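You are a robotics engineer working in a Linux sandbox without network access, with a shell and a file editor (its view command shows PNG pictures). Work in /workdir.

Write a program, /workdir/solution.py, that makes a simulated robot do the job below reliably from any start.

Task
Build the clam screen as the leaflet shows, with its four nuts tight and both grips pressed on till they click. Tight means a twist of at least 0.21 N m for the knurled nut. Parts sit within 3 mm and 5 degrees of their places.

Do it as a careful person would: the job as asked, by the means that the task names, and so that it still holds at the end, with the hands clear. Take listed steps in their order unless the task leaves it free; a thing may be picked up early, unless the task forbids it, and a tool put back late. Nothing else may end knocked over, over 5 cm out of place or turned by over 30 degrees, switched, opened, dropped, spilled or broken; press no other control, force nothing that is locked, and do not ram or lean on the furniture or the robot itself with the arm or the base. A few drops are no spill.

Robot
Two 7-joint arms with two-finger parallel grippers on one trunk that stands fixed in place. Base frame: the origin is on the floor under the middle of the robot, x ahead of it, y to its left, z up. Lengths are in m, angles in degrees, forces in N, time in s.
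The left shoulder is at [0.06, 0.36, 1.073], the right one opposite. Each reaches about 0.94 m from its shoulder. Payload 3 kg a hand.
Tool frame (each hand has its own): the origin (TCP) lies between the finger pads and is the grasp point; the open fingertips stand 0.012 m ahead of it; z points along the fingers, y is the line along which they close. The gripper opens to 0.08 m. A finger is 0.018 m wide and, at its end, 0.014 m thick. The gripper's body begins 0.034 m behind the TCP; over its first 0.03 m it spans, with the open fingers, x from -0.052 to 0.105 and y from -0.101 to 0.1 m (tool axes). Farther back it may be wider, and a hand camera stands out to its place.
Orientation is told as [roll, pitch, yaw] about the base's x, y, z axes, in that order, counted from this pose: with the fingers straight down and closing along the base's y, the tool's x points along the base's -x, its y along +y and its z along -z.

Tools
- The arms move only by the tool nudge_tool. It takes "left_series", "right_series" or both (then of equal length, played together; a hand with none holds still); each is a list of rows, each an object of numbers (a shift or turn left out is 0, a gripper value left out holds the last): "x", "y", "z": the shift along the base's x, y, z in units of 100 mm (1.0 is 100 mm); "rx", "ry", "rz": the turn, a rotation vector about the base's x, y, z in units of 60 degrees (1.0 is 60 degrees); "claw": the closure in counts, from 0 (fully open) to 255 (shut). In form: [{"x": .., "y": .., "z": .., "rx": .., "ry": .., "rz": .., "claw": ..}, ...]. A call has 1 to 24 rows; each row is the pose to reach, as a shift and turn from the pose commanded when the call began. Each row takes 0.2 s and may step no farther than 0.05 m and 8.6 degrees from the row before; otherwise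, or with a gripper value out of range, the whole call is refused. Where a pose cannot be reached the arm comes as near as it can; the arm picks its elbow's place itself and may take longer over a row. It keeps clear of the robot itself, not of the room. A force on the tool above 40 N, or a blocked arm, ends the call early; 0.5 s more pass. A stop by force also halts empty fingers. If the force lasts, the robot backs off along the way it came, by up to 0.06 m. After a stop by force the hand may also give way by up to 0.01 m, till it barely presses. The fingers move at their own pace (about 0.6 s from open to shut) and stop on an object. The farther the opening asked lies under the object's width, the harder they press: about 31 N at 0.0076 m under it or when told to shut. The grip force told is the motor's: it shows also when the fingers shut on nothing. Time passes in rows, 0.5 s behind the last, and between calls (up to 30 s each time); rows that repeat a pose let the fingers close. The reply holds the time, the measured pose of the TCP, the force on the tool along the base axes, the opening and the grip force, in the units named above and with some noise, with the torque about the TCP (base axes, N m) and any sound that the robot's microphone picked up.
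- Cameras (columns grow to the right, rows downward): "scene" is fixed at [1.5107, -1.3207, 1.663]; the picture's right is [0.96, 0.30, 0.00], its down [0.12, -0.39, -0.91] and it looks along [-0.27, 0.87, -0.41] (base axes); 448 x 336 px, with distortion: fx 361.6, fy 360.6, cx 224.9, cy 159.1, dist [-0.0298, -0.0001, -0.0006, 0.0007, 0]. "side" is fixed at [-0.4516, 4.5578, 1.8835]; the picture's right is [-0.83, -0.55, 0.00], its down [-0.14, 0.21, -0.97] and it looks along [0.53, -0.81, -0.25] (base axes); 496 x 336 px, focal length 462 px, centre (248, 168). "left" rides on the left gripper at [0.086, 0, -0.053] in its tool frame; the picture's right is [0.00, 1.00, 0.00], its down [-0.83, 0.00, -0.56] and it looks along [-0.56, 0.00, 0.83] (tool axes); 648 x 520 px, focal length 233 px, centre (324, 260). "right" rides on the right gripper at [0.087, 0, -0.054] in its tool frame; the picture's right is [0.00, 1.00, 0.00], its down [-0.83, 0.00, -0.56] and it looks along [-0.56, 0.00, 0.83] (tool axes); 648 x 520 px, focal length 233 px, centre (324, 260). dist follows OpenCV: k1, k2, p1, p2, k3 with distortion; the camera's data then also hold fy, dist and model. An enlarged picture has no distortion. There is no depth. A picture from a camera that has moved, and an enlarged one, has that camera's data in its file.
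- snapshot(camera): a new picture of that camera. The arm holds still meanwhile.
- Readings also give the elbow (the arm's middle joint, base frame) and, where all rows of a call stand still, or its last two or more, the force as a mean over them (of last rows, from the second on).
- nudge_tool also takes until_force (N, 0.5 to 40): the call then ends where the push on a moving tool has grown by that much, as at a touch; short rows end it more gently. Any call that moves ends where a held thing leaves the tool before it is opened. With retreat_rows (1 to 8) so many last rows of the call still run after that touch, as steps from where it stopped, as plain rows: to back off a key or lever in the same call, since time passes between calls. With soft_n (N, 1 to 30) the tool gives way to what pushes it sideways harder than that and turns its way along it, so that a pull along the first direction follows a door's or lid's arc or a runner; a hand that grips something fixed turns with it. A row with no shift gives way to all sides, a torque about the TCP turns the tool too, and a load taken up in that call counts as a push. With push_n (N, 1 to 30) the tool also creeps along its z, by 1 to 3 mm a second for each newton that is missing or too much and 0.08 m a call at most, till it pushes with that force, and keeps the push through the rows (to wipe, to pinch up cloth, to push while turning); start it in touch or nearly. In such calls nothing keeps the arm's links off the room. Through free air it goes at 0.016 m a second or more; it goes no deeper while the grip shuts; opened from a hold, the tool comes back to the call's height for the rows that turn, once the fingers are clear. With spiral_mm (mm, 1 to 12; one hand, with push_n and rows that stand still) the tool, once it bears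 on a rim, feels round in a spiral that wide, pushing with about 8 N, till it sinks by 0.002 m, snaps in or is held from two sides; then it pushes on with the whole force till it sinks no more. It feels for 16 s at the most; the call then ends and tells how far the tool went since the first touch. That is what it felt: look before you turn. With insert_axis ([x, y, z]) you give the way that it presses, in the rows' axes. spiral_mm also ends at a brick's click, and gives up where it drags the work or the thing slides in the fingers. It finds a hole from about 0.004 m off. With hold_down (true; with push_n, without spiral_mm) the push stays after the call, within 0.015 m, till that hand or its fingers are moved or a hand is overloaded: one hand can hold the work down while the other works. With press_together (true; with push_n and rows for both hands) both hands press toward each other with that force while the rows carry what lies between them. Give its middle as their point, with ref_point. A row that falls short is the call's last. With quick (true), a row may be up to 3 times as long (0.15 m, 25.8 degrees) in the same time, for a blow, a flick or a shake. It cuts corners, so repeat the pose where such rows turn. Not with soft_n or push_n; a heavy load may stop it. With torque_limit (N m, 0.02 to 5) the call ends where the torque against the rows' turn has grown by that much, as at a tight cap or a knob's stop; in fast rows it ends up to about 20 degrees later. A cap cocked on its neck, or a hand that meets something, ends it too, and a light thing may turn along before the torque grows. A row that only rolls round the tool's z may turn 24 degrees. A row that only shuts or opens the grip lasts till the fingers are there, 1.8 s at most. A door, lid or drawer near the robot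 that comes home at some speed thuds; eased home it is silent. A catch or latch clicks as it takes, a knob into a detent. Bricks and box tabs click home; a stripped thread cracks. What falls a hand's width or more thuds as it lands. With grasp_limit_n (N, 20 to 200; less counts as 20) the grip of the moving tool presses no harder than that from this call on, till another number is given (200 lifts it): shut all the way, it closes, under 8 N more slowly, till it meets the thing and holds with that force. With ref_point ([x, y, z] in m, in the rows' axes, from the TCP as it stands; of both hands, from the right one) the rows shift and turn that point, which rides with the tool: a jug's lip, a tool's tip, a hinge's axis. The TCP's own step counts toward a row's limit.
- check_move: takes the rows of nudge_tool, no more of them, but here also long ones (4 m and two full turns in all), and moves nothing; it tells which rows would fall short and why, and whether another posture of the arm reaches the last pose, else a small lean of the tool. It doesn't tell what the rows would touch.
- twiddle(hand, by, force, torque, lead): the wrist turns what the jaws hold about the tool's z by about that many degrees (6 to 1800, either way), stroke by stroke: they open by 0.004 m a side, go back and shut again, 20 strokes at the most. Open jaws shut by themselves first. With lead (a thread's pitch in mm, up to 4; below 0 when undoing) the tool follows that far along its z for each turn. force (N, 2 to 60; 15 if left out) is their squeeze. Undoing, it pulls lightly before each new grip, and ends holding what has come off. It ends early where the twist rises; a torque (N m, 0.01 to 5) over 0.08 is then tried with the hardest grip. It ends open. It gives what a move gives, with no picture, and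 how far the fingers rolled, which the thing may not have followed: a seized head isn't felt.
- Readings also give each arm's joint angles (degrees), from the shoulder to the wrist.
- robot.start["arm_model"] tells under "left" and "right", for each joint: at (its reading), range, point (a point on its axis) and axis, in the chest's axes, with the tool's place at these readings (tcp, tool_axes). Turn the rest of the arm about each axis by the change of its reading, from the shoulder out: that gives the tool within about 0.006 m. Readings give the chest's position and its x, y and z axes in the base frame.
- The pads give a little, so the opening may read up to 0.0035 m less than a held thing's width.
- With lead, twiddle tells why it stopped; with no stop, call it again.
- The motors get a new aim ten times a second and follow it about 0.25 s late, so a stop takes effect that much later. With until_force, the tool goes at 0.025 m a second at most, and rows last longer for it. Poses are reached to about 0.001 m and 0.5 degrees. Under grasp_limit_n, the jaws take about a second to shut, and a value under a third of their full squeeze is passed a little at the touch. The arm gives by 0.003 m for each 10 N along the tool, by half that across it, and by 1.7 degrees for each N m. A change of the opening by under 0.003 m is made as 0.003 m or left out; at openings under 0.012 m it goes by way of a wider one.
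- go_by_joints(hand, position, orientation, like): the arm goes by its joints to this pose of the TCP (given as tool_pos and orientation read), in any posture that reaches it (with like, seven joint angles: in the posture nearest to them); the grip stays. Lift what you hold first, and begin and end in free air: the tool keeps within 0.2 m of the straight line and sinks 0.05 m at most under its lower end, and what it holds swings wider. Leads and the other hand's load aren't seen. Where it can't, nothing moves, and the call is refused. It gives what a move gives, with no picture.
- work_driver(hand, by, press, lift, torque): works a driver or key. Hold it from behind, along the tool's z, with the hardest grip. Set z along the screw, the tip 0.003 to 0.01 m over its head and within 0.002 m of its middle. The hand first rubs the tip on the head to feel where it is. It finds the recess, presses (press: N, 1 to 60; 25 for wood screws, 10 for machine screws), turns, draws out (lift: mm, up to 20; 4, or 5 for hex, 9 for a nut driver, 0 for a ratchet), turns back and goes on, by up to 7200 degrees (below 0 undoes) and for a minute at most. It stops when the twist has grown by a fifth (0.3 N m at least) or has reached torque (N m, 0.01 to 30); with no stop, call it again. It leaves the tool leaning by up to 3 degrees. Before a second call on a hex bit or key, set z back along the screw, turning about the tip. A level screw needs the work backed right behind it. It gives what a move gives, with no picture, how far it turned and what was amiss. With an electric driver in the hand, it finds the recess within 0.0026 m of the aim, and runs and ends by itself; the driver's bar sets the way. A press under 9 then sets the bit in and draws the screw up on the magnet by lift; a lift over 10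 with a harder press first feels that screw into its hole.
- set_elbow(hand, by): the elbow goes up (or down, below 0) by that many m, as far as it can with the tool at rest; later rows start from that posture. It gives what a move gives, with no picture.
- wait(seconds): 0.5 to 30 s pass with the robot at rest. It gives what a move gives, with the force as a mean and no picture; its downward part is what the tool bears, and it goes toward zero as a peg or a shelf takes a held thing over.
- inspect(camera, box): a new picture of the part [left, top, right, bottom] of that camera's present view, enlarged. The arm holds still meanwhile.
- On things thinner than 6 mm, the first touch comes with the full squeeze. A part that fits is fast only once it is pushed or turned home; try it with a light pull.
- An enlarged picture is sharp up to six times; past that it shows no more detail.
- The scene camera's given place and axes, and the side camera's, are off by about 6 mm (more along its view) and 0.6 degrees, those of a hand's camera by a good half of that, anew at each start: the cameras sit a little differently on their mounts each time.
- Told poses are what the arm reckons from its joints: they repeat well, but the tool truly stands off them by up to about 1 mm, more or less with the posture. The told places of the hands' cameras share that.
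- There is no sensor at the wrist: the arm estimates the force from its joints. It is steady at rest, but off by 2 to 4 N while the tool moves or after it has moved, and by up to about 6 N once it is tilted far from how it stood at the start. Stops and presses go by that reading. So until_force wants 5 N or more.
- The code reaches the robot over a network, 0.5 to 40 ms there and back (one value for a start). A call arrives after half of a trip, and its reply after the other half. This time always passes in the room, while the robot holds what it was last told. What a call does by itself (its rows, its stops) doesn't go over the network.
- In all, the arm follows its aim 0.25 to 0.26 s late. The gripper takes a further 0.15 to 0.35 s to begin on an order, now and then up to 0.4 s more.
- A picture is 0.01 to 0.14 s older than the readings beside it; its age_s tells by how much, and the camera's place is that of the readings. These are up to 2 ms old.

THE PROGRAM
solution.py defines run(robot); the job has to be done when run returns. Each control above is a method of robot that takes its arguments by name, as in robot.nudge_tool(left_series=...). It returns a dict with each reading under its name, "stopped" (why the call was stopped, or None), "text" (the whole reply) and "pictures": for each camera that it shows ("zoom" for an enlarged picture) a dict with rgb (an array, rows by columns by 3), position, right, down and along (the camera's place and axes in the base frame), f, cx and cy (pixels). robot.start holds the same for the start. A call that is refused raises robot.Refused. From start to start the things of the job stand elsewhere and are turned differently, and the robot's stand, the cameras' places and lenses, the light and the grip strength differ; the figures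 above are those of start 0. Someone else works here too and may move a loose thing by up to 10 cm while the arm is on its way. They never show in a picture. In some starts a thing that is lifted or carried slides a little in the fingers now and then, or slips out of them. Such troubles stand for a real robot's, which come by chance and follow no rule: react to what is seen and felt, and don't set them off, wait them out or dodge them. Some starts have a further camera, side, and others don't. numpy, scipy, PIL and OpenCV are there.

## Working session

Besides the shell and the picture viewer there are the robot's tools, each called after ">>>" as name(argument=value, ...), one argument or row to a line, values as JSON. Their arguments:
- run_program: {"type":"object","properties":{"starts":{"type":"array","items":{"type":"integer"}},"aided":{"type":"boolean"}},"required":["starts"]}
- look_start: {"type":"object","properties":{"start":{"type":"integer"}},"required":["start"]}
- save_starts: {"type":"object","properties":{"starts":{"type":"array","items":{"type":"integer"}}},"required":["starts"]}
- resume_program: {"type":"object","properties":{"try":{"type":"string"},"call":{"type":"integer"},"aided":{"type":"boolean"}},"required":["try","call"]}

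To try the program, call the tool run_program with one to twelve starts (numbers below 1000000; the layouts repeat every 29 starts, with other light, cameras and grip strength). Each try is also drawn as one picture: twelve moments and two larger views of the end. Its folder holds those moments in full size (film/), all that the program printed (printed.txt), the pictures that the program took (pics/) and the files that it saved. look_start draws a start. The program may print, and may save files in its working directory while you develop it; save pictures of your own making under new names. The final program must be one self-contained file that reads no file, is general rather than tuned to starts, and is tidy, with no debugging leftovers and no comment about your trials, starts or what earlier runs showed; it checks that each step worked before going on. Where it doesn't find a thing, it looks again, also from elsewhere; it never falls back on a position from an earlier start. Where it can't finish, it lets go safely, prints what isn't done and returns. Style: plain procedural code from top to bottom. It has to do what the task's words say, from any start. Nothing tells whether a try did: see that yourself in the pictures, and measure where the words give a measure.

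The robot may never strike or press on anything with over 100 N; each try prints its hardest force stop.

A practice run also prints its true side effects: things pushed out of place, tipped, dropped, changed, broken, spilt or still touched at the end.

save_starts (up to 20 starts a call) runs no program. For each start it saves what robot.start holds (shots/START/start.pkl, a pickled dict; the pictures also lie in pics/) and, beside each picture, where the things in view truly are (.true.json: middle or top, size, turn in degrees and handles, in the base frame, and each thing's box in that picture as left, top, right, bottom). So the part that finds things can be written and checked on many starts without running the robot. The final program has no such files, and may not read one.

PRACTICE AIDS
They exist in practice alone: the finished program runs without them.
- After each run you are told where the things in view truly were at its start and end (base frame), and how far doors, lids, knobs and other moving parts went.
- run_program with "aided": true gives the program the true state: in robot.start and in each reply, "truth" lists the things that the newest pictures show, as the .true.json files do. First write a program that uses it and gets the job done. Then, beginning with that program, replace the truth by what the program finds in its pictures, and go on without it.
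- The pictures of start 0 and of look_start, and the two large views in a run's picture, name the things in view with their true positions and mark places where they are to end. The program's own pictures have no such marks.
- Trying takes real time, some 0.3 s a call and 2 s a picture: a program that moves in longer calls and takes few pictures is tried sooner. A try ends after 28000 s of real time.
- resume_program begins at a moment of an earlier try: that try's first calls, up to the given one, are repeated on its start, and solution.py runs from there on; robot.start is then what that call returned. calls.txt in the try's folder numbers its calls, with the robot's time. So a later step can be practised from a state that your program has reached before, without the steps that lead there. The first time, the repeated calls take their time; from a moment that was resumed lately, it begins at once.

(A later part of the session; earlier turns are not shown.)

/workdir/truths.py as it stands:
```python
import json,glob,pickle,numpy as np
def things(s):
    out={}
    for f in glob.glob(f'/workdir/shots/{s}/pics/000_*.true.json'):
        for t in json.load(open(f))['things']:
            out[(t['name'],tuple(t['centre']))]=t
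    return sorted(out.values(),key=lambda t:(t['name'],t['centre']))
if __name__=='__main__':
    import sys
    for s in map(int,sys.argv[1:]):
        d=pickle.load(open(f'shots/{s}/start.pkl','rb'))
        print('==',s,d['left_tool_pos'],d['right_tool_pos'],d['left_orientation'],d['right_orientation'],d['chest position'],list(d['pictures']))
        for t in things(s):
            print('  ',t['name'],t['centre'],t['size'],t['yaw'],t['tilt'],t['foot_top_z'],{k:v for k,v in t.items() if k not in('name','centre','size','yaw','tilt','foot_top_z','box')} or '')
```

>>> run_program(
  starts=[0],
  aided=true,
)

```text
start 0: the program ran to its end; ended at 13 s after 12 calls; force stops 0; side effects: none; picture: runs/003_start0/film.png
truly, at the start (base frame, m): screen frame middle [0.874, -0.042, 0.749], turned 100.0 degrees; notched strip middle [0.786, 0.16, 0.74], turned -1.0 degrees; clamp strip middle [0.787, 0.214, 0.736], turned -1.0 degrees; notched strip middle [0.787, 0.268, 0.74], turned -1.0 degrees; clamp strip middle [0.78, 0.438, 0.724], turned -151.0 degrees; screen bar middle [0.65, -0.438, 0.738], turned 19.0 degrees; screen bar middle [0.691, -0.424, 0.738], turned 19.0 degrees; screen bar middle [0.732, -0.411, 0.738], turned 19.0 degrees; screen bar middle [0.773, -0.397, 0.738], turned 19.0 degrees; screen bar middle [0.814, -0.383, 0.738], turned 19.0 degrees; screen bar middle [0.854, -0.37, 0.738], turned 19.0 degrees; screen bar middle [0.896, -0.356, 0.738], turned -161.0 degrees; hand grip middle [0.683, 0.015, 0.732], turned 91.0 degrees; hand grip middle [0.581, -0.054, 0.732], turned 36.0 degrees; knurled nut middle [0.593, 0.175, 0.729], turned -103.0 degrees; knurled nut middle [0.621, 0.025, 0.729], turned -101.0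 degrees
truly, at the end (base frame, m): screen frame middle [0.874, -0.042, 0.749], turned 100.0 degrees; notched strip middle [0.786, 0.16, 0.74], turned -1.0 degrees; clamp strip middle [0.787, 0.214, 0.736], turned -1.0 degrees; notched strip middle [0.787, 0.268, 0.74], turned -1.0 degrees; clamp strip middle [0.78, 0.438, 0.724], turned -151.0 degrees; screen bar middle [0.65, -0.438, 0.738], turned 19.0 degrees; screen bar middle [0.691, -0.424, 0.738], turned 19.0 degrees; screen bar middle [0.732, -0.411, 0.738], turned 19.0 degrees; screen bar middle [0.773, -0.397, 0.738], turned 19.0 degrees; screen bar middle [0.814, -0.383, 0.738], turned 19.0 degrees; screen bar middle [0.854, -0.37, 0.738], turned 19.0 degrees; screen bar middle [0.896, -0.356, 0.738], turned -161.0 degrees; hand grip middle [0.683, 0.015, 0.732], turned 91.0 degrees; hand grip middle [0.581, -0.054, 0.732], turned 36.0 degrees; knurled nut middle [0.593, 0.175, 0.729], turned -103.0 degrees; knurled nut middle [0.621, 0.025, 0.729], turned -101.0 degrees
1, 0.9996]
left_orientation: [0.0, -0.1, -0.1]
left_contact_force: [0.4, 0.3, 1.4]
left_wrist_torque: [-0.08, -0.22, -0.07]
left_gripper_width: 0.0801
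left_grasp_force: 0.1
left_joint angles: [-2.9, 3.6, -1.4, 125.3, 0.1, 51.1, -4.4]
left_elbow: [0.162, 0.3671, 1.3829]
right_tool_pos: [0.5253, -0.2393, 1.0086]
right_orientation: [0.0, 0.0, -0.1]
right_contact_force: [-2.3, 0.5, 0.1]
right_wrist_torque: [-0.09, -0.18, -0.03]
right_gripper_width: 0.0801
right_grasp_force: 0.0
right_joint angles: [8.8, -6.9, 5.6, 136.5, 0.9, 50.4, 13.9]
right_elbow: [0.1021, -0.3449, 1.397]
left joints allow a turn about the tool's z of: [200.0, -120.0]
chest position: [-0.0001, 0.0001, 1.073]
chest axes: [[1.0, 0.0001, 0.0], [-0.0001, 1.0, 0.0], [0.0, 0.0, 1.0]]
dict_keys(['stopped', 'text', 'time_s', 'left_tool_pos', 'left_orientation', 'left_contact_force', 'left_wrist_torque', 'left_gripper_width', 'left_grasp_force', 'left_joint angles', 'left_elbow', 'right_tool_pos', 'right_orientation', 'right_contact_force', 'right_wrist_torque', 'right_gripper_width', 'right_grasp_force', 'right_joint angles', 'right_elbow', "left joints allow a turn about the tool's z of", 'chest position', 'chest axes', 'truth', 'pictures']) dict_keys([])
time_s: 4.5
left_tool_pos: [0.6004, 0.4, 1.0004]
left_orientation: [0.0, -0.1, -0.1]
left_contact_force: [0.3, 0.4, 0.9]
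left_wrist_torque: [0.09, -0.2, -0.1]
left_gripper_width: 0.0801
left_grasp_force: 0.0
left_joint angles: [-2.9, 3.6, -1.4, 125.1, 0.1, 51.2, -4.4]
left_elbow: [0.162, 0.3671, 1.3829]
right_tool_pos: [0.7997, -0.05, 0.9492]
right_orientation: [0.1, -29.9, -0.1]
right_contact_force: [0.8, -1.9, 1.1]
right_wrist_torque: [0.04, 0.13, 0.3]
right_gripper_width: 0.0801
right_grasp_force: 0.0
right_joint angles: [23.6, 41.8, -0.2, 84.0, -24.2, 28.5, 42.2]
right_elbow: [0.31, -0.2519, 1.2539]
right joints allow a turn about the tool's z of: [110.0, -270.0]
chest position: [0.0, 0.0001, 1.073]
chest axes: [[1.0, 0.0001, 0.0], [-0.0001, 1.0, 0.0], [0.0, 0.0, 1.0]]
taken dict_keys(['stopped', 'text', 'taken', 'truth', 'pictures'])
2.60 times; it has an f, cx and cy of its own dict_keys(['stopped', 'text', '2.60 times; it has an f, cx and cy of its own', 'truth', 'pictures']) {'position': array([ 0.6978, -0.0494,  0.9519]), 'right': array([8.0e-04, 1.0e+00, 2.7e-03]), 'down': array([ 0.4365, -0.0028,  0.8997]), 'along': array([ 8.997e-01,  4.000e-04, -4.365e-01]), 'f': 605.8, 'cx': 324.0, 'cy': 338.0, 'age_s': 0.018, 'rgb': (520, 648, 3)}
```

```bash
cd /workdir; ls runs/003_start0 runs/003_start0/*/; cat runs/003_start0/calls.txt | cut -c1-200
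```

```text
runs/003_start0:
calls.txt
film
film.png
pics
printed.txt
solution.py

runs/003_start0/film/:
00_0s.png
01_0s.png
02_6s.png
03_6s.png
04_6s.png
05_6s.png
06_13s.png
07_13s.png
08_13s.png
09_13s.png
10_13s.png
11_13s.png

runs/003_start0/pics/:
000_left.json
000_left.png
000_right.json
000_right.png
000_scene.json
000_scene.png
000_side.json
000_side.png
003_right.json
003_right.png
004_zoom.json
004_zoom.png
007_right.json
007_right.png
009_right.json
009_right.png
011_right.json
011_right.png
014_left.json
014_left.png
1 1.9 s nudge_tool
2 4.5 s nudge_tool
3 4.5 s snapshot
4 4.6 s inspect
5 6.2 s nudge_tool
6 6.2 s snapshot
7 7.6 s nudge_tool
8 7.6 s snapshot
9 10.7 s nudge_tool
10 10.7 s snapshot
11 12.7 s nudge_tool
12 12.7 s snapshot
```

View /workdir/runs/003_start0/pics/004_zoom.png

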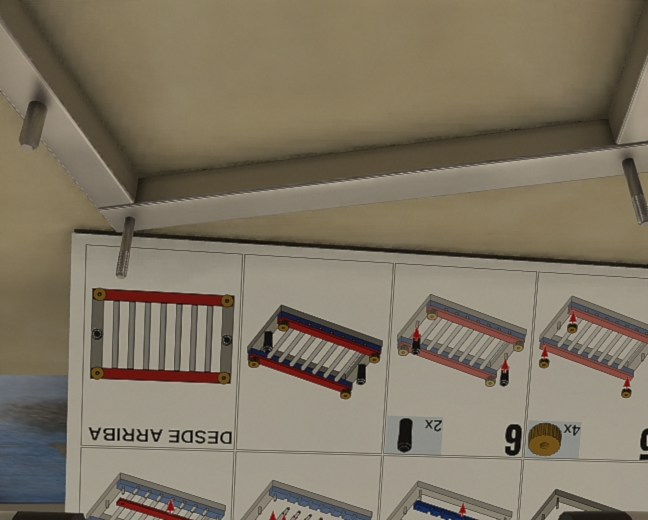

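View /workdir/runs/003_start0/pics/007_right.png

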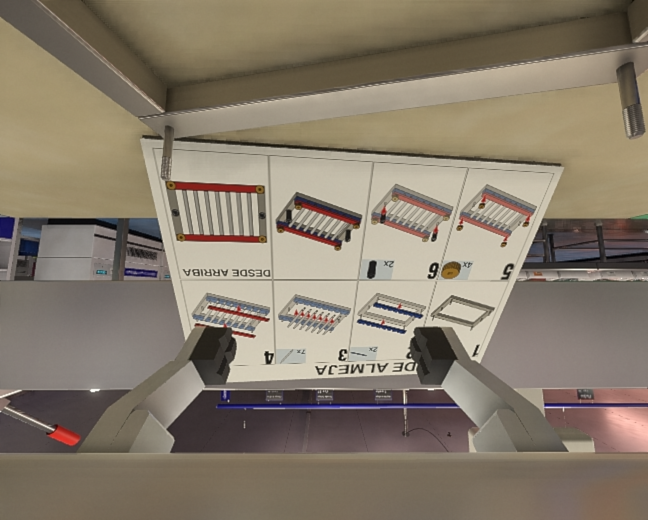

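View /workdir/runs/003_start0/pics/009_right.png

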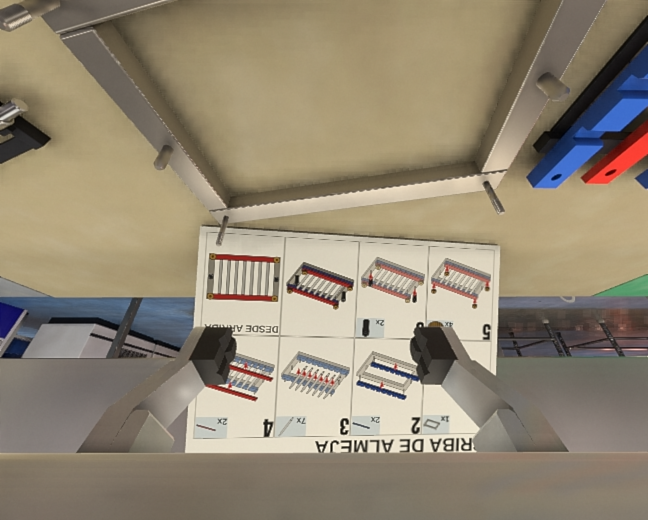

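View /workdir/runs/003_start0/film.png

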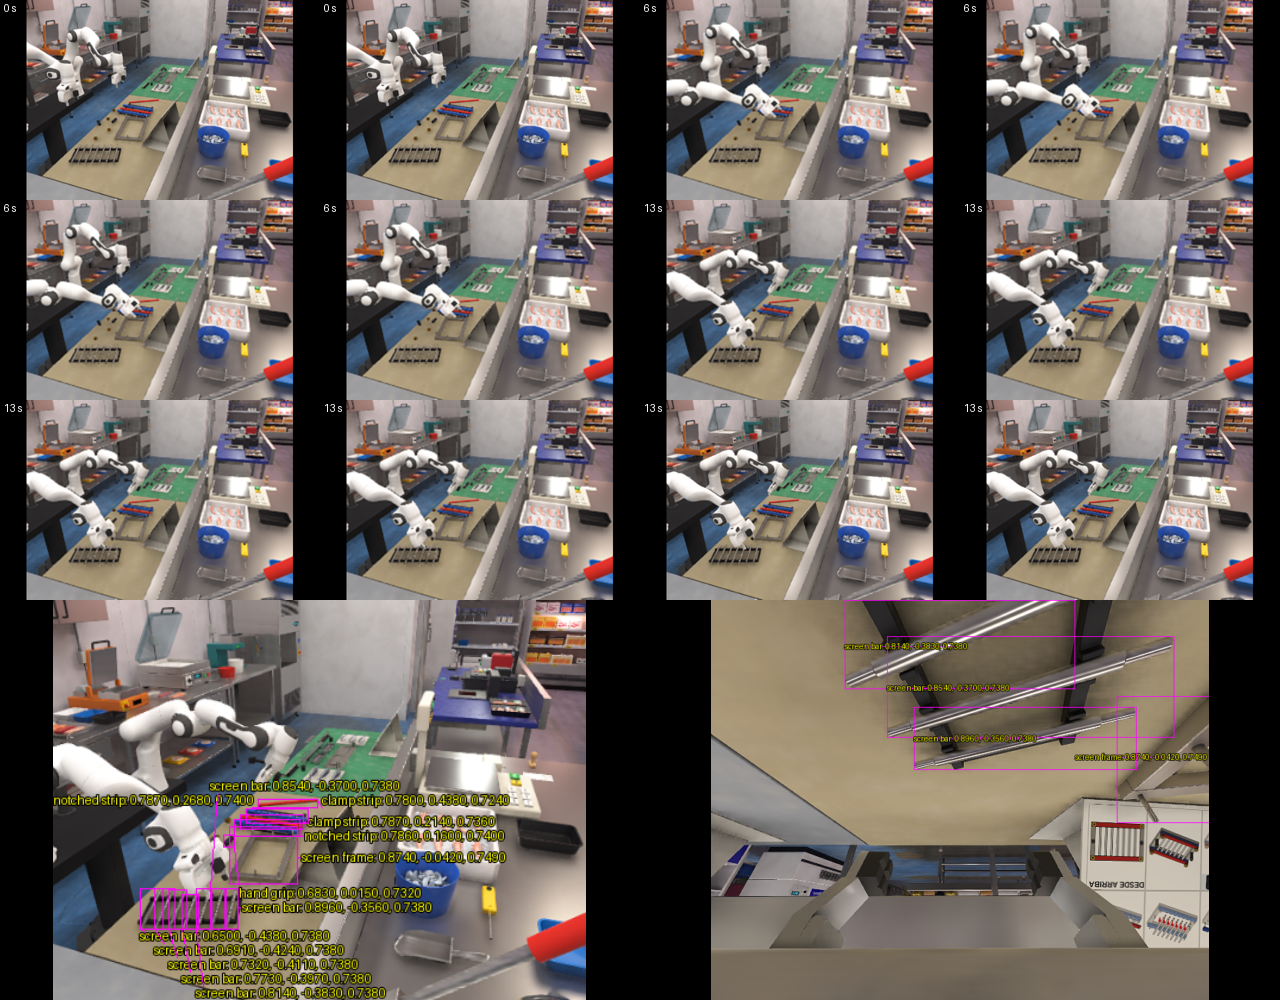

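```bash
cd /workdir; for f in runs/003_start0/pics/0{07,09,11,14}*.json; do cat $f; echo; done; cat runs/003_start0/printed.txt | grep -i stop; python3 - <<'E'
from truths import *
import numpy as np
for s in range(29):
    T=things(s)
    d=pickle.load(open(f'shots/{s}/start.pkl','rb'))
    print(s,'L',np.round(d['left_tool_pos'],2),'R',np.round(d['right_tool_pos'],2),d['chest position'][2],'cam',np.round(d['pictures']['scene']['position'],1))
    for n in ['screen frame','notched strip','clamp strip','hand grip','knurled nut']:
        print('   ',n[:7],' '.join(f"({t['centre'][0]:.2f},{t['centre'][1]:.2f},{t['centre'][2]:.3f},{t['yaw']:.0f},{t['tilt']})" for t in T if t['name']==n),end=' ')
    b=[t for t in T if t['name']=='screen bar']
    print('bars',len(b),b[0]['centre'][:2] if b else '',b[-1]['centre'][:2] if b else '',b[0]['yaw'] if b else '', set(tuple(t['size']) for t in T if t['name'] in('screen frame','screen bar')))
E
```

```text
{"position": [0.8281, -0.0504, 0.8519], "right": [-0.0011, 1.0, 0.0012], "down": [0.1171, -0.001, 0.9931], "along": [0.9931, 0.0011, -0.1171], "f": 233.0, "cx": 324.0, "cy": 260.0, "age_s": 0.038}
{"position": [0.7824, -0.0501, 0.9172], "right": [0.0022, 1.0, 0.003], "down": [0.5211, -0.0037, 0.8534], "along": [0.8534, -0.0003, -0.5211], "f": 233.0, "cx": 324.0, "cy": 260.0, "age_s": 0.028}
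{"position": [0.7823, -0.3997, 0.8664], "right": [0.002, 1.0, 0.0032], "down": [0.5205, -0.0037, 0.8539], "along": [0.8539, -0.0001, -0.5205], "f": 233.0, "cx": 324.0, "cy": 260.0, "age_s": 0.041}
{"position": [0.6964, 0.254, 0.9918], "right": [0.0047, 1.0, -0.0006], "down": [0.9958, -0.0046, 0.0912], "along": [0.0912, -0.001, -0.9958], "f": 233.0, "cx": 324.0, "cy": 260.0, "age_s": 0.027}
dict_keys(['stopped', 'text', 'time_s', 'left_tool_pos', 'left_orientation', 'left_contact_force', 'left_wrist_torque', 'left_gripper_width', 'left_grasp_force', 'left_joint angles', 'left_elbow', 'right_tool_pos', 'right_orientation', 'right_contact_force', 'right_wrist_torque', 'right_gripper_width', 'right_grasp_force', 'right_joint angles', 'right_elbow', "left joints allow a turn about the tool's z of", 'chest position', 'chest axes', 'truth', 'pictures']) dict_keys([])
taken dict_keys(['stopped', 'text', 'taken', 'truth', 'pictures'])
2.60 times; it has an f, cx and cy of its own dict_keys(['stopped', 'text', '2.60 times; it has an f, cx and cy of its own', 'truth', 'pictures']) {'position': array([ 0.6978, -0.0494,  0.9519]), 'right': array([8.0e-04, 1.0e+00, 2.7e-03]), 'down': array([ 0.4365, -0.0028,  0.8997]), 'along': array([ 8.997e-01,  4.000e-04, -4.365e-01]), 'f': 605.8, 'cx': 324.0, 'cy': 338.0, 'age_s': 0.018, 'rgb': (520, 648, 3)}
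0 L [0.65 0.21 0.98] R [ 0.53 -0.24  1.01] 1.073 cam [ 1.5 -1.3  1.7]
    screen  (0.87,-0.04,0.749,100,0)     notched (0.79,0.16,0.740,-1,0) (0.79,0.27,0.740,-1,0)     clamp s (0.78,0.44,0.724,-151,0) (0.79,0.21,0.736,-1,0)     hand gr (0.58,-0.05,0.732,36,88) (0.68,0.01,0.732,91,88)     knurled (0.59,0.17,0.729,-103,0) (0.62,0.03,0.729,-101,0) bars 7 [0.65, -0.438] [0.896, -0.356] 19.0 {(0.012, 0.012, 0.192), (0.3, 0.194, 0.059)}
1 L [0.59 0.29 1.03] R [ 0.63 -0.22  1.06] 1.0731 cam [-0.1 -1.4  1.8]
    screen  (0.85,-0.04,0.749,-83,0)     notched (0.81,0.17,0.740,-1,0) (0.81,0.28,0.740,-1,0)     clamp s (0.81,0.23,0.736,-1,0) (0.83,0.38,0.732,-20,3)     hand gr (0.61,0.14,0.732,-70,88) (0.69,-0.18,0.732,87,88)     knurled (0.62,-0.20,0.729,-129,0) (0.70,-0.05,0.729,-97,0) bars 7 [0.632, -0.388] [0.891, -0.373] 3.0 {(0.012, 0.012, 0.192), (0.3, 0.194, 0.059)}
2 L [0.64 0.27 1.06] R [ 0.53 -0.22  1.04] 1.0728 cam [ 0.6 -1.1  1.6]
    screen  (0.78,0.00,0.749,92,0)     notched (0.74,0.32,0.740,9,0) (0.74,0.45,0.728,2,0)     clamp s (0.73,0.37,0.736,9,0) (0.75,0.27,0.736,9,0)     hand gr (0.59,-0.10,0.732,93,88) (0.60,0.03,0.732,154,88)     knurled (0.57,-0.20,0.729,60,0) (0.64,-0.03,0.729,101,0) bars 7 [0.651, -0.288] [0.909, -0.313] -6.0 {(0.012, 0.012, 0.192), (0.3, 0.194, 0.059)}
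3 L [0.52 0.13 1.01] R [ 0.33 -0.68  0.99] 1.0731 cam [ 0.4 -1.2  1.3]
    screen  (0.82,-0.13,0.749,-93,0)     notched (0.80,0.20,0.740,2,0) (0.80,0.10,0.740,2,0)     clamp s (0.79,0.26,0.736,2,0) (0.80,0.15,0.736,2,0)     hand gr (0.61,0.04,0.732,-111,88) (0.64,-0.09,0.732,18,88)     knurled (0.60,0.16,0.729,-98,0) (0.66,0.03,0.729,-132,0) bars 7 [0.628, -0.472] [0.881, -0.413] 13.0 {(0.012, 0.012, 0.192), (0.3, 0.194, 0.059)}
4 L [0.56 0.11 1.04] R [ 0.52 -0.31  1.03] 1.0731 cam [-0.3 -1.8  2. ]
    screen  (0.81,-0.18,0.749,10,0)     notched (0.83,0.14,0.740,-4,0) (0.84,0.25,0.740,-4,0)     clamp s (0.81,0.36,0.732,-159,6) (0.84,0.19,0.736,-4,0)     hand gr (0.60,-0.15,0.732,62,88) (0.62,0.05,0.732,-19,88)     knurled (0.60,-0.28,0.729,119,0) (0.65,0.11,0.729,12,0) bars 7 [0.677, -0.418] [0.934, -0.447] -6.0 {(0.012, 0.012, 0.192), (0.3, 0.194, 0.059)}
5 L [0.55 0.3  1.03] R [ 0.61 -0.22  0.98] 1.0731 cam [ 0.4 -0.8  1.3]
    screen  (0.81,-0.00,0.749,90,0)     notched (0.74,0.34,0.740,-1,0) (0.80,0.21,0.737,10,3)     clamp s (0.74,0.29,0.736,-1,0) (0.74,0.45,0.731,158,3)     hand gr (0.55,0.20,0.732,-117,88) (0.58,0.06,0.732,29,88)     knurled (0.61,0.12,0.729,77,0) (0.64,-0.03,0.729,-98,0) bars 7 [0.643, -0.365] [0.902, -0.343] 5.0 {(0.012, 0.012, 0.192), (0.3, 0.194, 0.059)}
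6 L [0.47 0.2  1.  ] R [ 0.55 -0.23  1.02] 1.073 cam [ 0.4 -1.1  1.4]
    screen  (0.78,0.08,0.749,-87,0)     notched (0.72,0.41,0.740,10,0) (0.74,0.30,0.740,10,0)     clamp s (0.71,0.46,0.736,10,0) (0.73,0.35,0.736,10,0)     hand gr (0.57,0.07,0.732,-162,88) (0.92,-0.23,0.732,-168,88)     knurled (0.68,-0.11,0.729,95,0) (0.89,-0.13,0.729,86,0) bars 7 [0.578, -0.286] [0.837, -0.311] -5.0 {(0.012, 0.012, 0.192), (0.3, 0.194, 0.059)}
7 L [0.48 0.18 1.  ] R [ 0.59 -0.35  1.01] 1.073 cam [ 1.6 -1.3  1.6]
    screen  (0.79,-0.08,0.749,-89,0)     notched (0.77,0.24,0.740,1,0) (0.78,0.09,0.731,-178,90)     clamp s (0.73,0.37,0.727,-37,1) (0.77,0.18,0.736,1,0)     hand gr (0.57,-0.15,0.732,-17,88) (0.58,0.04,0.732,-10,88)     knurled (0.58,-0.05,0.729,-70,0) (0.60,-0.27,0.729,-54,0) bars 7 [0.613, -0.426] [0.865, -0.366] 13.0 {(0.012, 0.012, 0.192), (0.3, 0.194, 0.059)}
8 L [0.53 0.24 0.98] R [ 0.53 -0.22  1.04] 1.073 cam [-0.1 -1.3  1.6]
    screen  (0.78,0.00,0.749,-89,0)     notched (0.73,0.44,0.728,-5,0) (0.74,0.20,0.740,7,0)     clamp s (0.77,0.27,0.736,3,0) (0.87,0.32,0.736,179,4)     hand gr (0.54,-0.09,0.732,-39,88) (0.58,-0.01,0.732,-90,88)     knurled (0.61,0.06,0.729,93,0) (0.63,-0.04,0.729,-1,0) bars 7 [0.677, -0.318] [0.936, -0.313] 1.0 {(0.012, 0.012, 0.192), (0.3, 0.194, 0.059)}
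9 L [0.63 0.2  1.01] R [ 0.44 -0.75  0.96] 1.073 cam [-0.1  0.   1.5]
    screen  (0.80,-0.08,0.749,-98,0)     notched (0.75,0.17,0.740,0,0) (0.81,0.28,0.737,0,4)     clamp s (0.67,0.40,0.727,-33,2) (0.85,0.22,0.736,2,4)     hand gr (0.55,-0.22,0.732,-141,88) (0.59,0.08,0.732,108,88)     knurled (0.57,-0.09,0.729,-126,0) (0.63,-0.09,0.729,-92,0) bars 7 [0.646, -0.371] [0.904, -0.395] -5.0 {(0.012, 0.012, 0.192), (0.3, 0.194, 0.059)}
10 L [0.61 0.26 0.96] R [ 0.52 -0.2   1.01] 1.073 cam [2.  3.4 2.3]
    screen  (0.79,-0.01,0.749,-90,0)     notched (0.80,0.24,0.740,0,0) (0.80,0.35,0.740,0,0)     clamp s (0.75,0.41,0.734,175,2) (0.80,0.30,0.736,0,0)     hand gr (0.62,-0.01,0.732,-91,88) (0.73,0.17,0.732,176,88)     knurled (0.56,-0.06,0.729,133,0) (0.66,0.16,0.729,23,0) bars 7 [0.655, -0.398] [0.902, -0.319] 18.0 {(0.012, 0.012, 0.192), (0.3, 0.194, 0.059)}
11 L [0.56 0.18 0.96] R [ 0.49 -0.21  1.  ] 1.073 cam [ 2.  -0.5  2.3]
    screen  (0.80,-0.12,0.749,-88,0)     notched (0.74,0.09,0.740,-3,0) (0.74,0.20,0.740,-3,0)     clamp s (0.74,0.14,0.736,-3,0) (0.77,0.32,0.731,-33,3)     hand gr (0.56,0.01,0.732,-45,88) (0.68,-0.31,0.732,2,88)     knurled (0.61,-0.12,0.729,-53,0) (0.61,-0.20,0.729,118,0) bars 7 [0.605, -0.472] [0.864, -0.474] -1.0 {(0.012, 0.012, 0.192), (0.3, 0.194, 0.059)}
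12 L [0.53 0.22 1.03] R [ 0.48 -0.2   0.96] 1.073 cam [-0.4 -1.3  1.7]
    screen  (0.78,-0.08,0.749,-86,0)     notched (0.74,0.13,0.740,-7,0) (0.75,0.24,0.740,-7,0)     clamp s (0.71,0.37,0.727,143,2) (0.74,0.19,0.736,-7,0)     hand gr (0.55,0.07,0.732,-72,88) (0.56,-0.02,0.732,-155,88)     knurled (0.62,0.06,0.729,67,0) (0.63,-0.24,0.729,133,0) bars 7 [0.599, -0.429] [0.858, -0.416] 3.0 {(0.012, 0.012, 0.192), (0.3, 0.194, 0.059)}
13 L [0.62 0.33 1.01] R [ 0.51 -0.14  1.06] 1.0731 cam [ 0.1 -1.   1.5]
    screen  (0.79,0.01,0.749,-86,0)     notched (0.78,0.23,0.740,-5,0) (0.79,0.34,0.740,-5,0)     clamp s (0.77,0.42,0.731,168,2) (0.78,0.28,0.736,-5,0)     hand gr (0.57,-0.02,0.732,-174,88) (0.63,-0.15,0.732,-121,88)     knurled (0.57,-0.07,0.729,52,0) (0.64,-0.00,0.729,130,0) bars 7 [0.592, -0.3] [0.842, -0.368] -15.0 {(0.012, 0.012, 0.192), (0.3, 0.194, 0.059)}
14 L [0.5  0.19 1.  ] R [ 0.6  -0.34  0.98] 1.0729 cam [-0.1  3.4  1.4]
    screen  (0.78,-0.02,0.749,-90,0)     notched (0.74,0.16,0.740,-1,0) (0.74,0.27,0.740,-1,0)     clamp s (0.72,0.41,0.724,-167,0) (0.74,0.22,0.736,-1,0)     hand gr (0.58,-0.29,0.732,30,88) (0.62,-0.04,0.732,-70,88)     knurled (0.56,0.11,0.729,127,0) (0.58,0.03,0.729,22,0) bars 7 [0.659, -0.383] [0.918, -0.372] 2.0 {(0.012, 0.012, 0.192), (0.3, 0.194, 0.059)}
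15 L [0.6  0.36 1.  ] R [ 0.48 -0.23  1.05] 1.0731 cam [ 0.  -1.   1.5]
    screen  (0.78,0.04,0.749,-90,0)     notched (0.77,0.28,0.740,-5,0) (0.78,0.39,0.740,-5,0)     clamp s (0.77,0.33,0.736,-5,0) (0.85,0.49,0.727,10,3)     hand gr (0.56,-0.11,0.732,120,88) (0.58,0.14,0.732,94,88)     knurled (0.53,0.19,0.729,79,0) (0.60,-0.01,0.729,79,0) bars 7 [0.639, -0.246] [0.881, -0.34] -21.0 {(0.012, 0.012, 0.192), (0.3, 0.194, 0.059)}
16 L [0.56 0.18 1.01] R [ 0.56 -0.27  0.96] 1.0731 cam [ 2.5 -0.1  2.2]
    screen  (0.79,0.01,0.749,-94,0)     notched (0.68,0.29,0.740,-14,0) (0.70,0.21,0.740,-1,0)     clamp s (0.69,0.49,0.724,-170,0) (0.70,0.38,0.736,-1,0)     hand gr (0.55,-0.14,0.732,78,88) (0.61,-0.13,0.732,-19,88)     knurled (0.62,0.12,0.729,-178,0) (0.64,-0.05,0.729,-179,0) bars 7 [0.618, -0.277] [0.876, -0.304] -6.0 {(0.012, 0.012, 0.192), (0.3, 0.194, 0.059)}
17 L [0.64 0.17 1.04] R [ 0.55 -0.31  1.05] 1.0729 cam [-0.7 -1.7  1.6]
    screen  (0.79,-0.12,0.749,-69,0)     notched (0.76,0.14,0.740,0,0) (0.76,0.24,0.740,0,0)     clamp s (0.76,0.34,0.731,-14,3) (0.76,0.19,0.736,0,0)     hand gr (0.53,-0.34,0.732,-14,89) (0.75,0.08,0.732,174,88)     knurled (0.59,0.01,0.729,-44,0) (0.60,-0.20,0.729,38,0) bars 7 [0.608, -0.45] [0.865, -0.417] 7.0 {(0.012, 0.012, 0.192), (0.3, 0.194, 0.059)}
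18 L [0.49 0.19 1.02] R [ 0.49 -0.27  1.01] 1.0731 cam [-0.6  3.1  1.4]
    screen  (0.79,-0.07,0.749,-100,0)     notched (0.71,0.17,0.740,3,0) (0.73,0.40,0.728,3,0)     clamp s (0.71,0.33,0.736,3,0) (0.71,0.22,0.736,3,0)     hand gr (0.54,-0.03,0.732,162,88) (0.62,-0.23,0.732,-176,88)     knurled (0.58,0.04,0.729,75,0) (0.61,-0.13,0.729,-102,0) bars 7 [0.566, -0.381] [0.825, -0.385] -1.0 {(0.012, 0.012, 0.192), (0.3, 0.194, 0.059)}
19 L [0.53 0.14 0.97] R [ 0.61 -0.25  1.04] 1.0728 cam [ 0.1 -1.5  1.7]
    screen  (0.78,-0.12,0.749,-94,0)     notched (0.73,0.13,0.740,0,0) (0.73,0.24,0.740,0,0)     clamp s (0.73,0.18,0.736,0,0) (0.74,0.33,0.732,168,3)     hand gr (0.62,-0.12,0.732,-87,88) (0.83,0.07,0.732,-3,88)     knurled (0.62,0.07,0.729,-150,0) (0.64,0.01,0.729,-149,0) bars 7 [0.589, -0.405] [0.849, -0.399] 1.0 {(0.012, 0.012, 0.192), (0.3, 0.194, 0.059)}
20 L [0.46 0.24 1.04] R [ 0.62 -0.26  1.05] 1.0731 cam [ 0.1 -0.8  1.4]
    screen  (0.77,-0.07,0.749,-89,0)     notched (0.80,0.27,0.740,5,0) (0.81,0.17,0.740,5,0)     clamp s (0.77,0.38,0.731,-26,3) (0.81,0.22,0.736,5,0)     hand gr (0.53,-0.26,0.732,-19,88) (0.58,0.16,0.732,25,88)     knurled (0.57,-0.03,0.729,-16,0) (0.60,-0.17,0.729,-91,0) bars 7 [0.583, -0.473] [0.841, -0.441] 7.0 {(0.012, 0.012, 0.192), (0.3, 0.194, 0.059)}
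21 L [0.47 0.22 1.01] R [ 0.44 -0.74  0.97] 1.073 cam [ 1.5 -1.2  1.5]
    screen  (0.77,-0.05,0.749,-90,0)     notched (0.76,0.17,0.740,-12,0) (0.79,0.27,0.740,-12,0)     clamp s (0.68,0.42,0.724,5,0) (0.77,0.22,0.736,-12,0)     hand gr (0.58,0.03,0.732,5,88) (0.83,-0.25,0.732,-14,88)     knurled (0.55,0.08,0.729,-96,0) (0.57,0.19,0.729,-178,0) bars 7 [0.637, -0.394] [0.896, -0.386] 2.0 {(0.012, 0.012, 0.192), (0.3, 0.194, 0.059)}
22 L [0.64 0.25 1.01] R [ 0.33 -0.68  0.99] 1.073 cam [ 0.7 -1.2  1.4]
    screen  (0.80,-0.08,0.749,-99,0)     notched (0.73,0.13,0.740,0,0) (0.73,0.34,0.728,176,0)     clamp s (0.78,0.19,0.733,175,3) (0.79,0.26,0.733,-3,3)     hand gr (0.62,0.01,0.732,-140,88) (0.69,-0.28,0.732,150,88)     knurled (0.59,-0.28,0.729,-137,0) (0.62,-0.05,0.729,-117,0) bars 7 [0.619, -0.45] [0.878, -0.439] 2.0 {(0.012, 0.012, 0.192), (0.3, 0.194, 0.059)}
23 L [0.55 0.24 1.03] R [ 0.36 -0.65  1.01] 1.0729 cam [ 0.  -0.8  2. ]
    screen  (0.81,-0.03,0.749,-101,0)     notched (0.75,0.22,0.740,-16,0) (0.78,0.32,0.740,-16,0)     clamp s (0.75,0.43,0.727,146,3) (0.76,0.27,0.736,-16,0)     hand gr (0.60,0.10,0.732,3,88) (0.63,0.13,0.732,-5,88)     knurled (0.61,-0.09,0.729,176,0) (0.62,0.05,0.729,22,0) bars 7 [0.631, -0.364] [0.89, -0.368] -1.0 {(0.012, 0.012, 0.192), (0.3, 0.194, 0.059)}
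24 L [0.52 0.14 1.02] R [ 0.51 -0.37  1.01] 1.073 cam [-0.2 -1.4  1.6]
    screen  (0.78,-0.14,0.749,-88,0)     notched (0.76,0.22,0.740,4,0) (0.77,0.11,0.740,4,0)     clamp s (0.77,0.16,0.736,4,0) (0.78,0.34,0.732,150,3)     hand gr (0.56,-0.18,0.732,-20,88) (0.60,-0.04,0.732,176,88)     knurled (0.56,0.12,0.729,-140,0) (0.64,-0.11,0.729,41,0) bars 7 [0.614, -0.412] [0.873, -0.408] 1.0 {(0.012, 0.012, 0.192), (0.3, 0.194, 0.059)}
25 L [0.54 0.15 1.01] R [ 0.55 -0.25  0.96] 1.0728 cam [ 0.5 -0.9  1.4]
    screen  (0.81,-0.05,0.749,-75,0)     notched (0.69,0.27,0.740,-179,0) (0.78,0.19,0.738,3,4)     clamp s (0.71,0.32,0.736,-4,0) (0.81,0.41,0.724,174,0)     hand gr (0.58,-0.21,0.732,-163,88) (0.62,-0.02,0.732,-129,88)     knurled (0.55,-0.08,0.729,-140,0) (0.63,0.04,0.729,-100,0) bars 7 [0.577, -0.417] [0.835, -0.39] 6.0 {(0.012, 0.012, 0.192), (0.3, 0.194, 0.059)}
26 L [0.62 0.23 0.96] R [ 0.59 -0.32  1.  ] 1.0729 cam [-0.1 -0.   1.5]
    screen  (0.79,-0.11,0.749,-83,0)     notched (0.75,0.17,0.740,-18,0) (0.78,0.28,0.740,-18,0)     clamp s (0.76,0.23,0.736,-18,0) (0.80,0.33,0.736,-18,0)     hand gr (0.61,-0.17,0.732,179,88) (0.63,-0.03,0.732,105,88)     knurled (0.57,0.14,0.729,2,0) (0.62,-0.11,0.729,-51,0) bars 7 [0.626, -0.426] [0.883, -0.46] -8.0 {(0.012, 0.012, 0.192), (0.3, 0.194, 0.059)}
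27 L [0.51 0.2  0.98] R [ 0.55 -0.27  1.01] 1.0729 cam [ 0.1 -0.4  2.2]
    screen  (0.81,-0.07,0.749,84,0)     notched (0.77,0.16,0.740,10,0) (0.80,0.26,0.736,-168,3)     clamp s (0.72,0.38,0.731,-24,3) (0.76,0.21,0.736,10,0)     hand gr (0.57,0.00,0.732,44,88) (0.64,-0.05,0.732,-24,88)     knurled (0.62,-0.19,0.729,62,0) (0.63,-0.11,0.729,-90,0) bars 7 [0.663, -0.444] [0.922, -0.452] -2.0 {(0.012, 0.012, 0.192), (0.3, 0.194, 0.059)}
28 L [0.51 0.26 1.07] R [ 0.53 -0.19  0.98] 1.0731 cam [ 1.1 -0.6  2.3]
    screen  (0.77,-0.07,0.749,-86,0)     notched (0.79,0.27,0.740,2,0) (0.86,0.13,0.731,-177,90)     clamp s (0.78,0.39,0.731,-148,3) (0.80,0.22,0.736,2,0)     hand gr (0.58,-0.06,0.732,-52,88) (0.58,-0.20,0.732,89,88)     knurled (0.54,-0.31,0.729,62,0) (0.61,0.01,0.729,146,0) bars 7 [0.622, -0.367] [0.88, -0.387] -4.0 {(0.012, 0.012, 0.192), (0.3, 0.194, 0.059)}
```

```bash
cd /workdir; cat > base.py <<'E'
import numpy as np, pickle, math, cv2
from scipy.spatial.transform import Rotation as Rot
R0=np.diag([-1.,1.,-1.])
S={}
def rot_of(o): return Rot.from_euler('xyz',o,degrees=True).as_matrix()@R0
def ori_of(R): return Rot.from_matrix(R@R0).as_euler('xyz',degrees=True)
def pose(h): return np.array(S['r'][h+'_tool_pos']), rot_of(S['r'][h+'_orientation'])
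def init(robot):
    S['robot']=robot; S['r']=robot.start
def call(name,**k):
    r=getattr(S['robot'],name)(**k)
    if 'left_tool_pos' in r: S['r']=r
    return r
def extra(r):
    std=('time_s','left_','right_','chest','left joints','right joints')
    return ' | '.join(l for l in r['text'].split('\n') if not l.startswith(std))
def show(h,tag=''):
    r=S['r']; print(tag,r['time_s'],h,r[h+'_tool_pos'],r[h+'_orientation'],'F',r[h+'_contact_force'],'T',r[h+'_wrist_torque'],'w',r[h+'_gripper_width'],r[h+'_grasp_force'],'q',r[h+'_joint angles'],r['stopped'],extra(r))
def move(h,p=None,o=None,claw=None,step=0.04,hold=1,**kw):
    p0,Ra=pose(h)
    p=p0 if p is None else np.array(p,float)
    Rb=Ra if o is None else (rot_of(o) if np.ndim(o)==1 else o)
    rv=Rot.from_matrix(Rb@Ra.T).as_rotvec()
    n=max(1,int(math.ceil(max(np.linalg.norm(p-p0)/step,np.degrees(np.linalg.norm(rv))/8))))
    done=0
    while done<n:
        m=min(22,n-done); rows=[]
        for i in range(1,m+1):
            d=(p-p0)*i/n*10; v=np.degrees(rv)*i/n/60
            row=dict(x=d[0],y=d[1],z=d[2],rx=v[0],ry=v[1],rz=v[2])
            if claw is not None: row['claw']=claw
            rows.append({k:float(x) for k,x in row.items()})
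        done+=m
        if done==n: rows+= [rows[-1]]*hold
        r=call('nudge_tool',**{h+'_series':rows},**kw)
        show(h,'mv')
        if r['stopped']: return r
    return r
def goj(h,p,o,like=None):
    if np.ndim(o)==2: o=ori_of(o)
    k={} if like is None else {'like':[float(x) for x in like]}
    try:
        r=call('go_by_joints',hand=h,position=[float(x) for x in p],orientation=[float(x) for x in o],**k); show(h,'goj'); return r
    except S['robot'].Refused as e: print('refused',e)
def snap(h,name=None):
    r=call('snapshot',camera=h); pic=r['pictures'][h]
    if name: pickle.dump(pic,open(name+'.pkl','wb'))
    return pic
def zoom(h,box,name=None):
    r=call('inspect',camera=h,box=[float(b) for b in box]); pic=r['pictures']['zoom']
    if name: pickle.dump(pic,open(name+'.pkl','wb'))
    return pic
def proj(pic,P):
    d=np.asarray(P)-pic['position']; z=d@pic['along']
    return np.stack([pic['cx']+pic['f']*(d@pic['right'])/z,pic['cy']+pic['f']*(d@pic['down'])/z],-1)
def zoom_at(h,pic,P,k=4,name=None):
    u,v=proj(pic,P); w,hh=324/k,260/k
    u=min(max(u,w),648-w); v=min(max(v,hh),520-hh)
    return zoom(h,[u-w,v-hh,u+w,v+hh],name)
E
cat > e1.py <<'E'
def run(robot):
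    init(robot)
    T=robot.start['truth']; print(type(T)); print(T if not isinstance(T,dict) else T.keys())
    move('left',[0.6,0.4,1.0])
    move('right',[0.80,-0.07,0.98],[0,-25,0])
    p=snap('right')
    zoom('right',[170,190,324,314]); zoom('right',[300,190,454,314])
    move('right',[0.84,-0.07,0.95],[0,-45,0])
    p=snap('right')
    for u in (200,300,400):
        for v in (150,230):
            zoom('right',[u-20,v-10,u+110,v+94])
    move('right',[0.6,-0.3,1.0],[0,0,0])
    goj('right',[0.72,-0.3,0.92],[0,34,180])
    p=snap('right')
    move('right',[0.72,-0.3,0.83],[0,34,180])
    p=snap('right')
    zoom_at('right',p,[0.736,-0.296+0.08,0.738],4)
    move('right',[0.72,-0.3,0.92],[0,34,180])
    move('right',[0.72,-0.03,0.88],[0,34,180])
    p=snap('right')
    zoom_at('right',p,[0.69,-0.14,0.76],5)
    zoom_at('right',p,[0.776,-0.14,0.76],5)
    zoom_at('right',p,[0.86,-0.14,0.76],5)
    move('right',[0.56,-0.08,0.83],[0,34,180])
    p=snap('right')
    zoom_at('right',p,[0.591,-0.104,0.732],3)
    zoom_at('right',p,[0.639,-0.034,0.732],5)
    zoom_at('right',p,[0.604,0.03,0.732],3)
    goj('left',[0.70,0.35,0.88],[0,34,180])
    p=snap('left')
    zoom_at('left',p,[0.62,0.3,0.74],3)
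    zoom_at('left',p,[0.74,0.35,0.74],3)
E
cat base.py e1.py > solution.py
```

```text
(no output)
```

>>> run_program(
  starts=[2],
  aided=true,
)

```text
start 2: the program ran to its end; ended at 21 s after 34 calls; force stops 0; side effects: none; picture: runs/004_start2/film.png
truly, at the start (base frame, m): screen frame middle [0.776, 0.0, 0.749], turned 92.0 degrees; notched strip middle [0.743, 0.445, 0.728], turned 2.0 degrees; clamp strip middle [0.747, 0.266, 0.736], turned 9.0 degrees; notched strip middle [0.739, 0.32, 0.74], turned 9.0 degrees; clamp strip middle [0.731, 0.373, 0.736], turned 9.0 degrees; screen bar middle [0.651, -0.288, 0.738], turned -6.0 degrees; screen bar middle [0.693, -0.292, 0.738], turned -6.0 degrees; screen bar middle [0.736, -0.296, 0.738], turned -6.0 degrees; screen bar middle [0.779, -0.3, 0.738], turned -6.0 degrees; screen bar middle [0.822, -0.304, 0.738], turned -6.0 degrees; screen bar middle [0.865, -0.308, 0.738], turned -6.0 degrees; screen bar middle [0.909, -0.313, 0.738], turned 174.0 degrees; hand grip middle [0.604, 0.03, 0.732], turned 154.0 degrees; hand grip middle [0.591, -0.104, 0.732], turned 93.0 degrees; knurled nut middle [0.572, -0.195, 0.729], turned 60.0 degrees; knurled nut middle [0.639, -0.034, 0.729], turned 101.0 degrees
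truly, at the end (base frame, m): screen frame middle [0.776, 0.0, 0.749], turned 92.0 degrees; notched strip middle [0.743, 0.445, 0.728], turned 2.0 degrees; clamp strip middle [0.747, 0.266, 0.736], turned 9.0 degrees; notched strip middle [0.739, 0.32, 0.74], turned 9.0 degrees; clamp strip middle [0.731, 0.373, 0.736], turned 9.0 degrees; screen bar middle [0.651, -0.288, 0.738], turned -6.0 degrees; screen bar middle [0.693, -0.292, 0.738], turned -6.0 degrees; screen bar middle [0.736, -0.296, 0.738], turned -6.0 degrees; screen bar middle [0.779, -0.3, 0.738], turned -6.0 degrees; screen bar middle [0.822, -0.304, 0.738], turned -6.0 degrees; screen bar middle [0.865, -0.308, 0.738], turned -6.0 degrees; screen bar middle [0.909, -0.313, 0.738], turned 174.0 degrees; hand grip middle [0.604, 0.03, 0.732], turned 154.0 degrees; hand grip middle [0.591, -0.104, 0.732], turned 93.0 degrees; knurled nut middle [0.572, -0.195, 0.729], turned 60.0 degrees; knurled nut middle [0.639, -0.034, 0.729], turned 101.0 degrees
screen bar', 'centre': [0.865, -0.308, 0.738], 'size': [0.012, 0.012, 0.192], 'yaw': -6.0, 'tilt': 90, 'foot_top_z': [0.731, 0.745]}, {'name': 'screen bar', 'centre': [0.909, -0.313, 0.738], 'size': [0.012, 0.012, 0.192], 'yaw': 174.0, 'tilt': 90, 'foot_top_z': [0.731, 0.745]}, {'name': 'hand grip', 'centre': [0.604, 0.03, 0.732], 'size': [0.025, 0.025, 0.06], 'yaw': 154.0, 'tilt': 88, 'foot_top_z': [0.718, 0.745]}, {'name': 'hand grip', 'centre': [0.591, -0.104, 0.732], 'size': [0.025, 0.025, 0.06], 'yaw': 93.0, 'tilt': 88, 'foot_top_z': [0.718, 0.745]}, {'name': 'knurled nut', 'centre': [0.572, -0.195, 0.729], 'size': [0.028, 0.028, 0.018], 'yaw': 60.0, 'tilt': 0, 'foot_top_z': [0.72, 0.738]}, {'name': 'knurled nut', 'centre': [0.639, -0.034, 0.729],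 'size': [0.028, 0.028, 0.018], 'yaw': 101.0, 'tilt': 0, 'foot_top_z': [0.72, 0.738]}]
mv 1.7 left [0.5997, 0.3999, 1.0001] [0.0, -0.1, 0.0] F [0.2, 0.7, 0.5] T [-0.08, 0.04, -0.09] w 0.0801 0.1 q [-2.8, 3.6, -1.5, 125.2, 0.1, 51.1, -4.3] None 
mv 4.0 right [0.7999, -0.0697, 0.9794] [-0.1, -24.7, -0.1] F [-0.7, -0.1, -1.2] T [-0.05, -0.2, 0.12] w 0.0801 0.1 q [20.4, 39.2, 2.6, 82.0, -18.1, 37.1, 34.7] None 
mv 5.4 right [0.8398, -0.0704, 0.9504] [-0.2, -45.1, 0.2] F [-0.2, 2.2, 0.3] T [-0.24, -0.13, 0.04] w 0.0801 0.1 q [31.0, 46.8, -15.4, 82.8, -32.5, 11.4, 54.2] None 
mv 8.0 right [0.5999, -0.3, 1.0002] [0.1, -0.3, 0.1] F [-0.6, 2.2, 1.3] T [-0.29, -0.16, 0.03] w 0.0801 0.0 q [-0.2, 3.8, 6.6, 125.0, -0.5, 50.9, 6.6] None 
goj 11.7 right [0.72, -0.3002, 0.9206] [-0.1, 34.2, -179.9] F [0.8, 0.2, 0.8] T [-0.16, -0.14, 0.24] w 0.0801 0.1 q [-25.8, 28.1, 26.4, 116.9, -71.3, 9.1, -117.7] None 
mv 13.0 right [0.7202, -0.3001, 0.8288] [-0.1, 33.6, 179.9] F [-0.3, 1.3, 0.4] T [-0.18, -0.23, -0.04] w 0.0801 0.0 q [-18.4, 39.4, 17.7, 108.7, -94.5, 6.7, -95.3] None 
mv 14.3 right [0.7193, -0.2994, 0.9209] [0.0, 34.0, 180.0] F [0.6, 0.5, 0.4] T [0.06, -0.11, 0.04] w 0.0801 0.1 q [-25.5, 27.9, 26.2, 117.0, -70.5, 9.2, -118.1] None 
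mv 16.4 right [0.7199, -0.0302, 0.8796] [0.1, 34.1, -180.0] F [-0.3, 0.8, 2.5] T [0.01, -0.09, 0.26] w 0.0801 0.1 q [2.5, 42.6, 27.6, 97.4, -75.8, 29.2, -97.2] None 
mv 18.2 right [0.5604, -0.0806, 0.83] [0.0, 34.1, -180.0] F [0.4, 1.4, 1.4] T [-0.16, 0.1, 0.0] w 0.0801 0.0 q [3.1, 27.5, 23.9, 126.3, -102.5, 23.1, -61.9] None 
goj 21.4 left [0.6998, 0.3503, 0.8804] [-0.1, 34.2, -180.0] F [-1.0, 1.5, 2.0] T [-0.17, 0.1, -0.32] w 0.0801 0.1 q [-36.4, 33.0, 31.2, 117.0, -90.8, 8.4, -106.2] None
```

```bash
cd /workdir; ls runs/004_start2/pics/*.png; cat > mont.py <<'E'
import sys
from PIL import Image, ImageDraw
def mont(files,out,cols=2,scale=1.0,rot=False):
    ims=[Image.open(f).convert('RGB') for f in files]
    w,h=int(648*scale),int(520*scale)
    rows=(len(ims)+cols-1)//cols
    W=Image.new('RGB',(w*cols,h*rows))
    for i,(im,f) in enumerate(zip(ims,files)):
        if rot: im=im.rotate(180)
        im=im.resize((w,h),Image.LANCZOS); ImageDraw.Draw(im).text((3,3),f.split('/')[-1],fill=(255,255,0))
        W.paste(im,(w*(i%cols),h*(i//cols)))
    W.save(out)
if __name__=='__main__':
    a=sys.argv[1:]; rot=False
    if a[0]=='-r': rot=True; a=a[1:]
    mont(a[2:],'/workdir/v/a.png',int(a[0]),float(a[1]),rot)
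E
cd runs/004_start2/pics; python3 /workdir/mont.py -r 3 0.8 $(ls *_zoom.png | sed -n 3,8p | tac)
```

```text
runs/004_start2/pics/000_left.png
runs/004_start2/pics/000_right.png
runs/004_start2/pics/000_scene.png
runs/004_start2/pics/000_side.png
runs/004_start2/pics/003_right.png
runs/004_start2/pics/004_zoom.png
runs/004_start2/pics/005_zoom.png
runs/004_start2/pics/008_right.png
runs/004_start2/pics/009_zoom.png
runs/004_start2/pics/010_zoom.png
runs/004_start2/pics/011_zoom.png
runs/004_start2/pics/012_zoom.png
runs/004_start2/pics/013_zoom.png
runs/004_start2/pics/014_zoom.png
runs/004_start2/pics/018_right.png
runs/004_start2/pics/020_right.png
runs/004_start2/pics/021_zoom.png
runs/004_start2/pics/024_right.png
runs/004_start2/pics/025_zoom.png
runs/004_start2/pics/026_zoom.png
runs/004_start2/pics/027_zoom.png
runs/004_start2/pics/030_right.png
runs/004_start2/pics/031_zoom.png
runs/004_start2/pics/032_zoom.png
runs/004_start2/pics/033_zoom.png
runs/004_start2/pics/035_left.png
runs/004_start2/pics/036_zoom.png
runs/004_start2/pics/037_zoom.png
```

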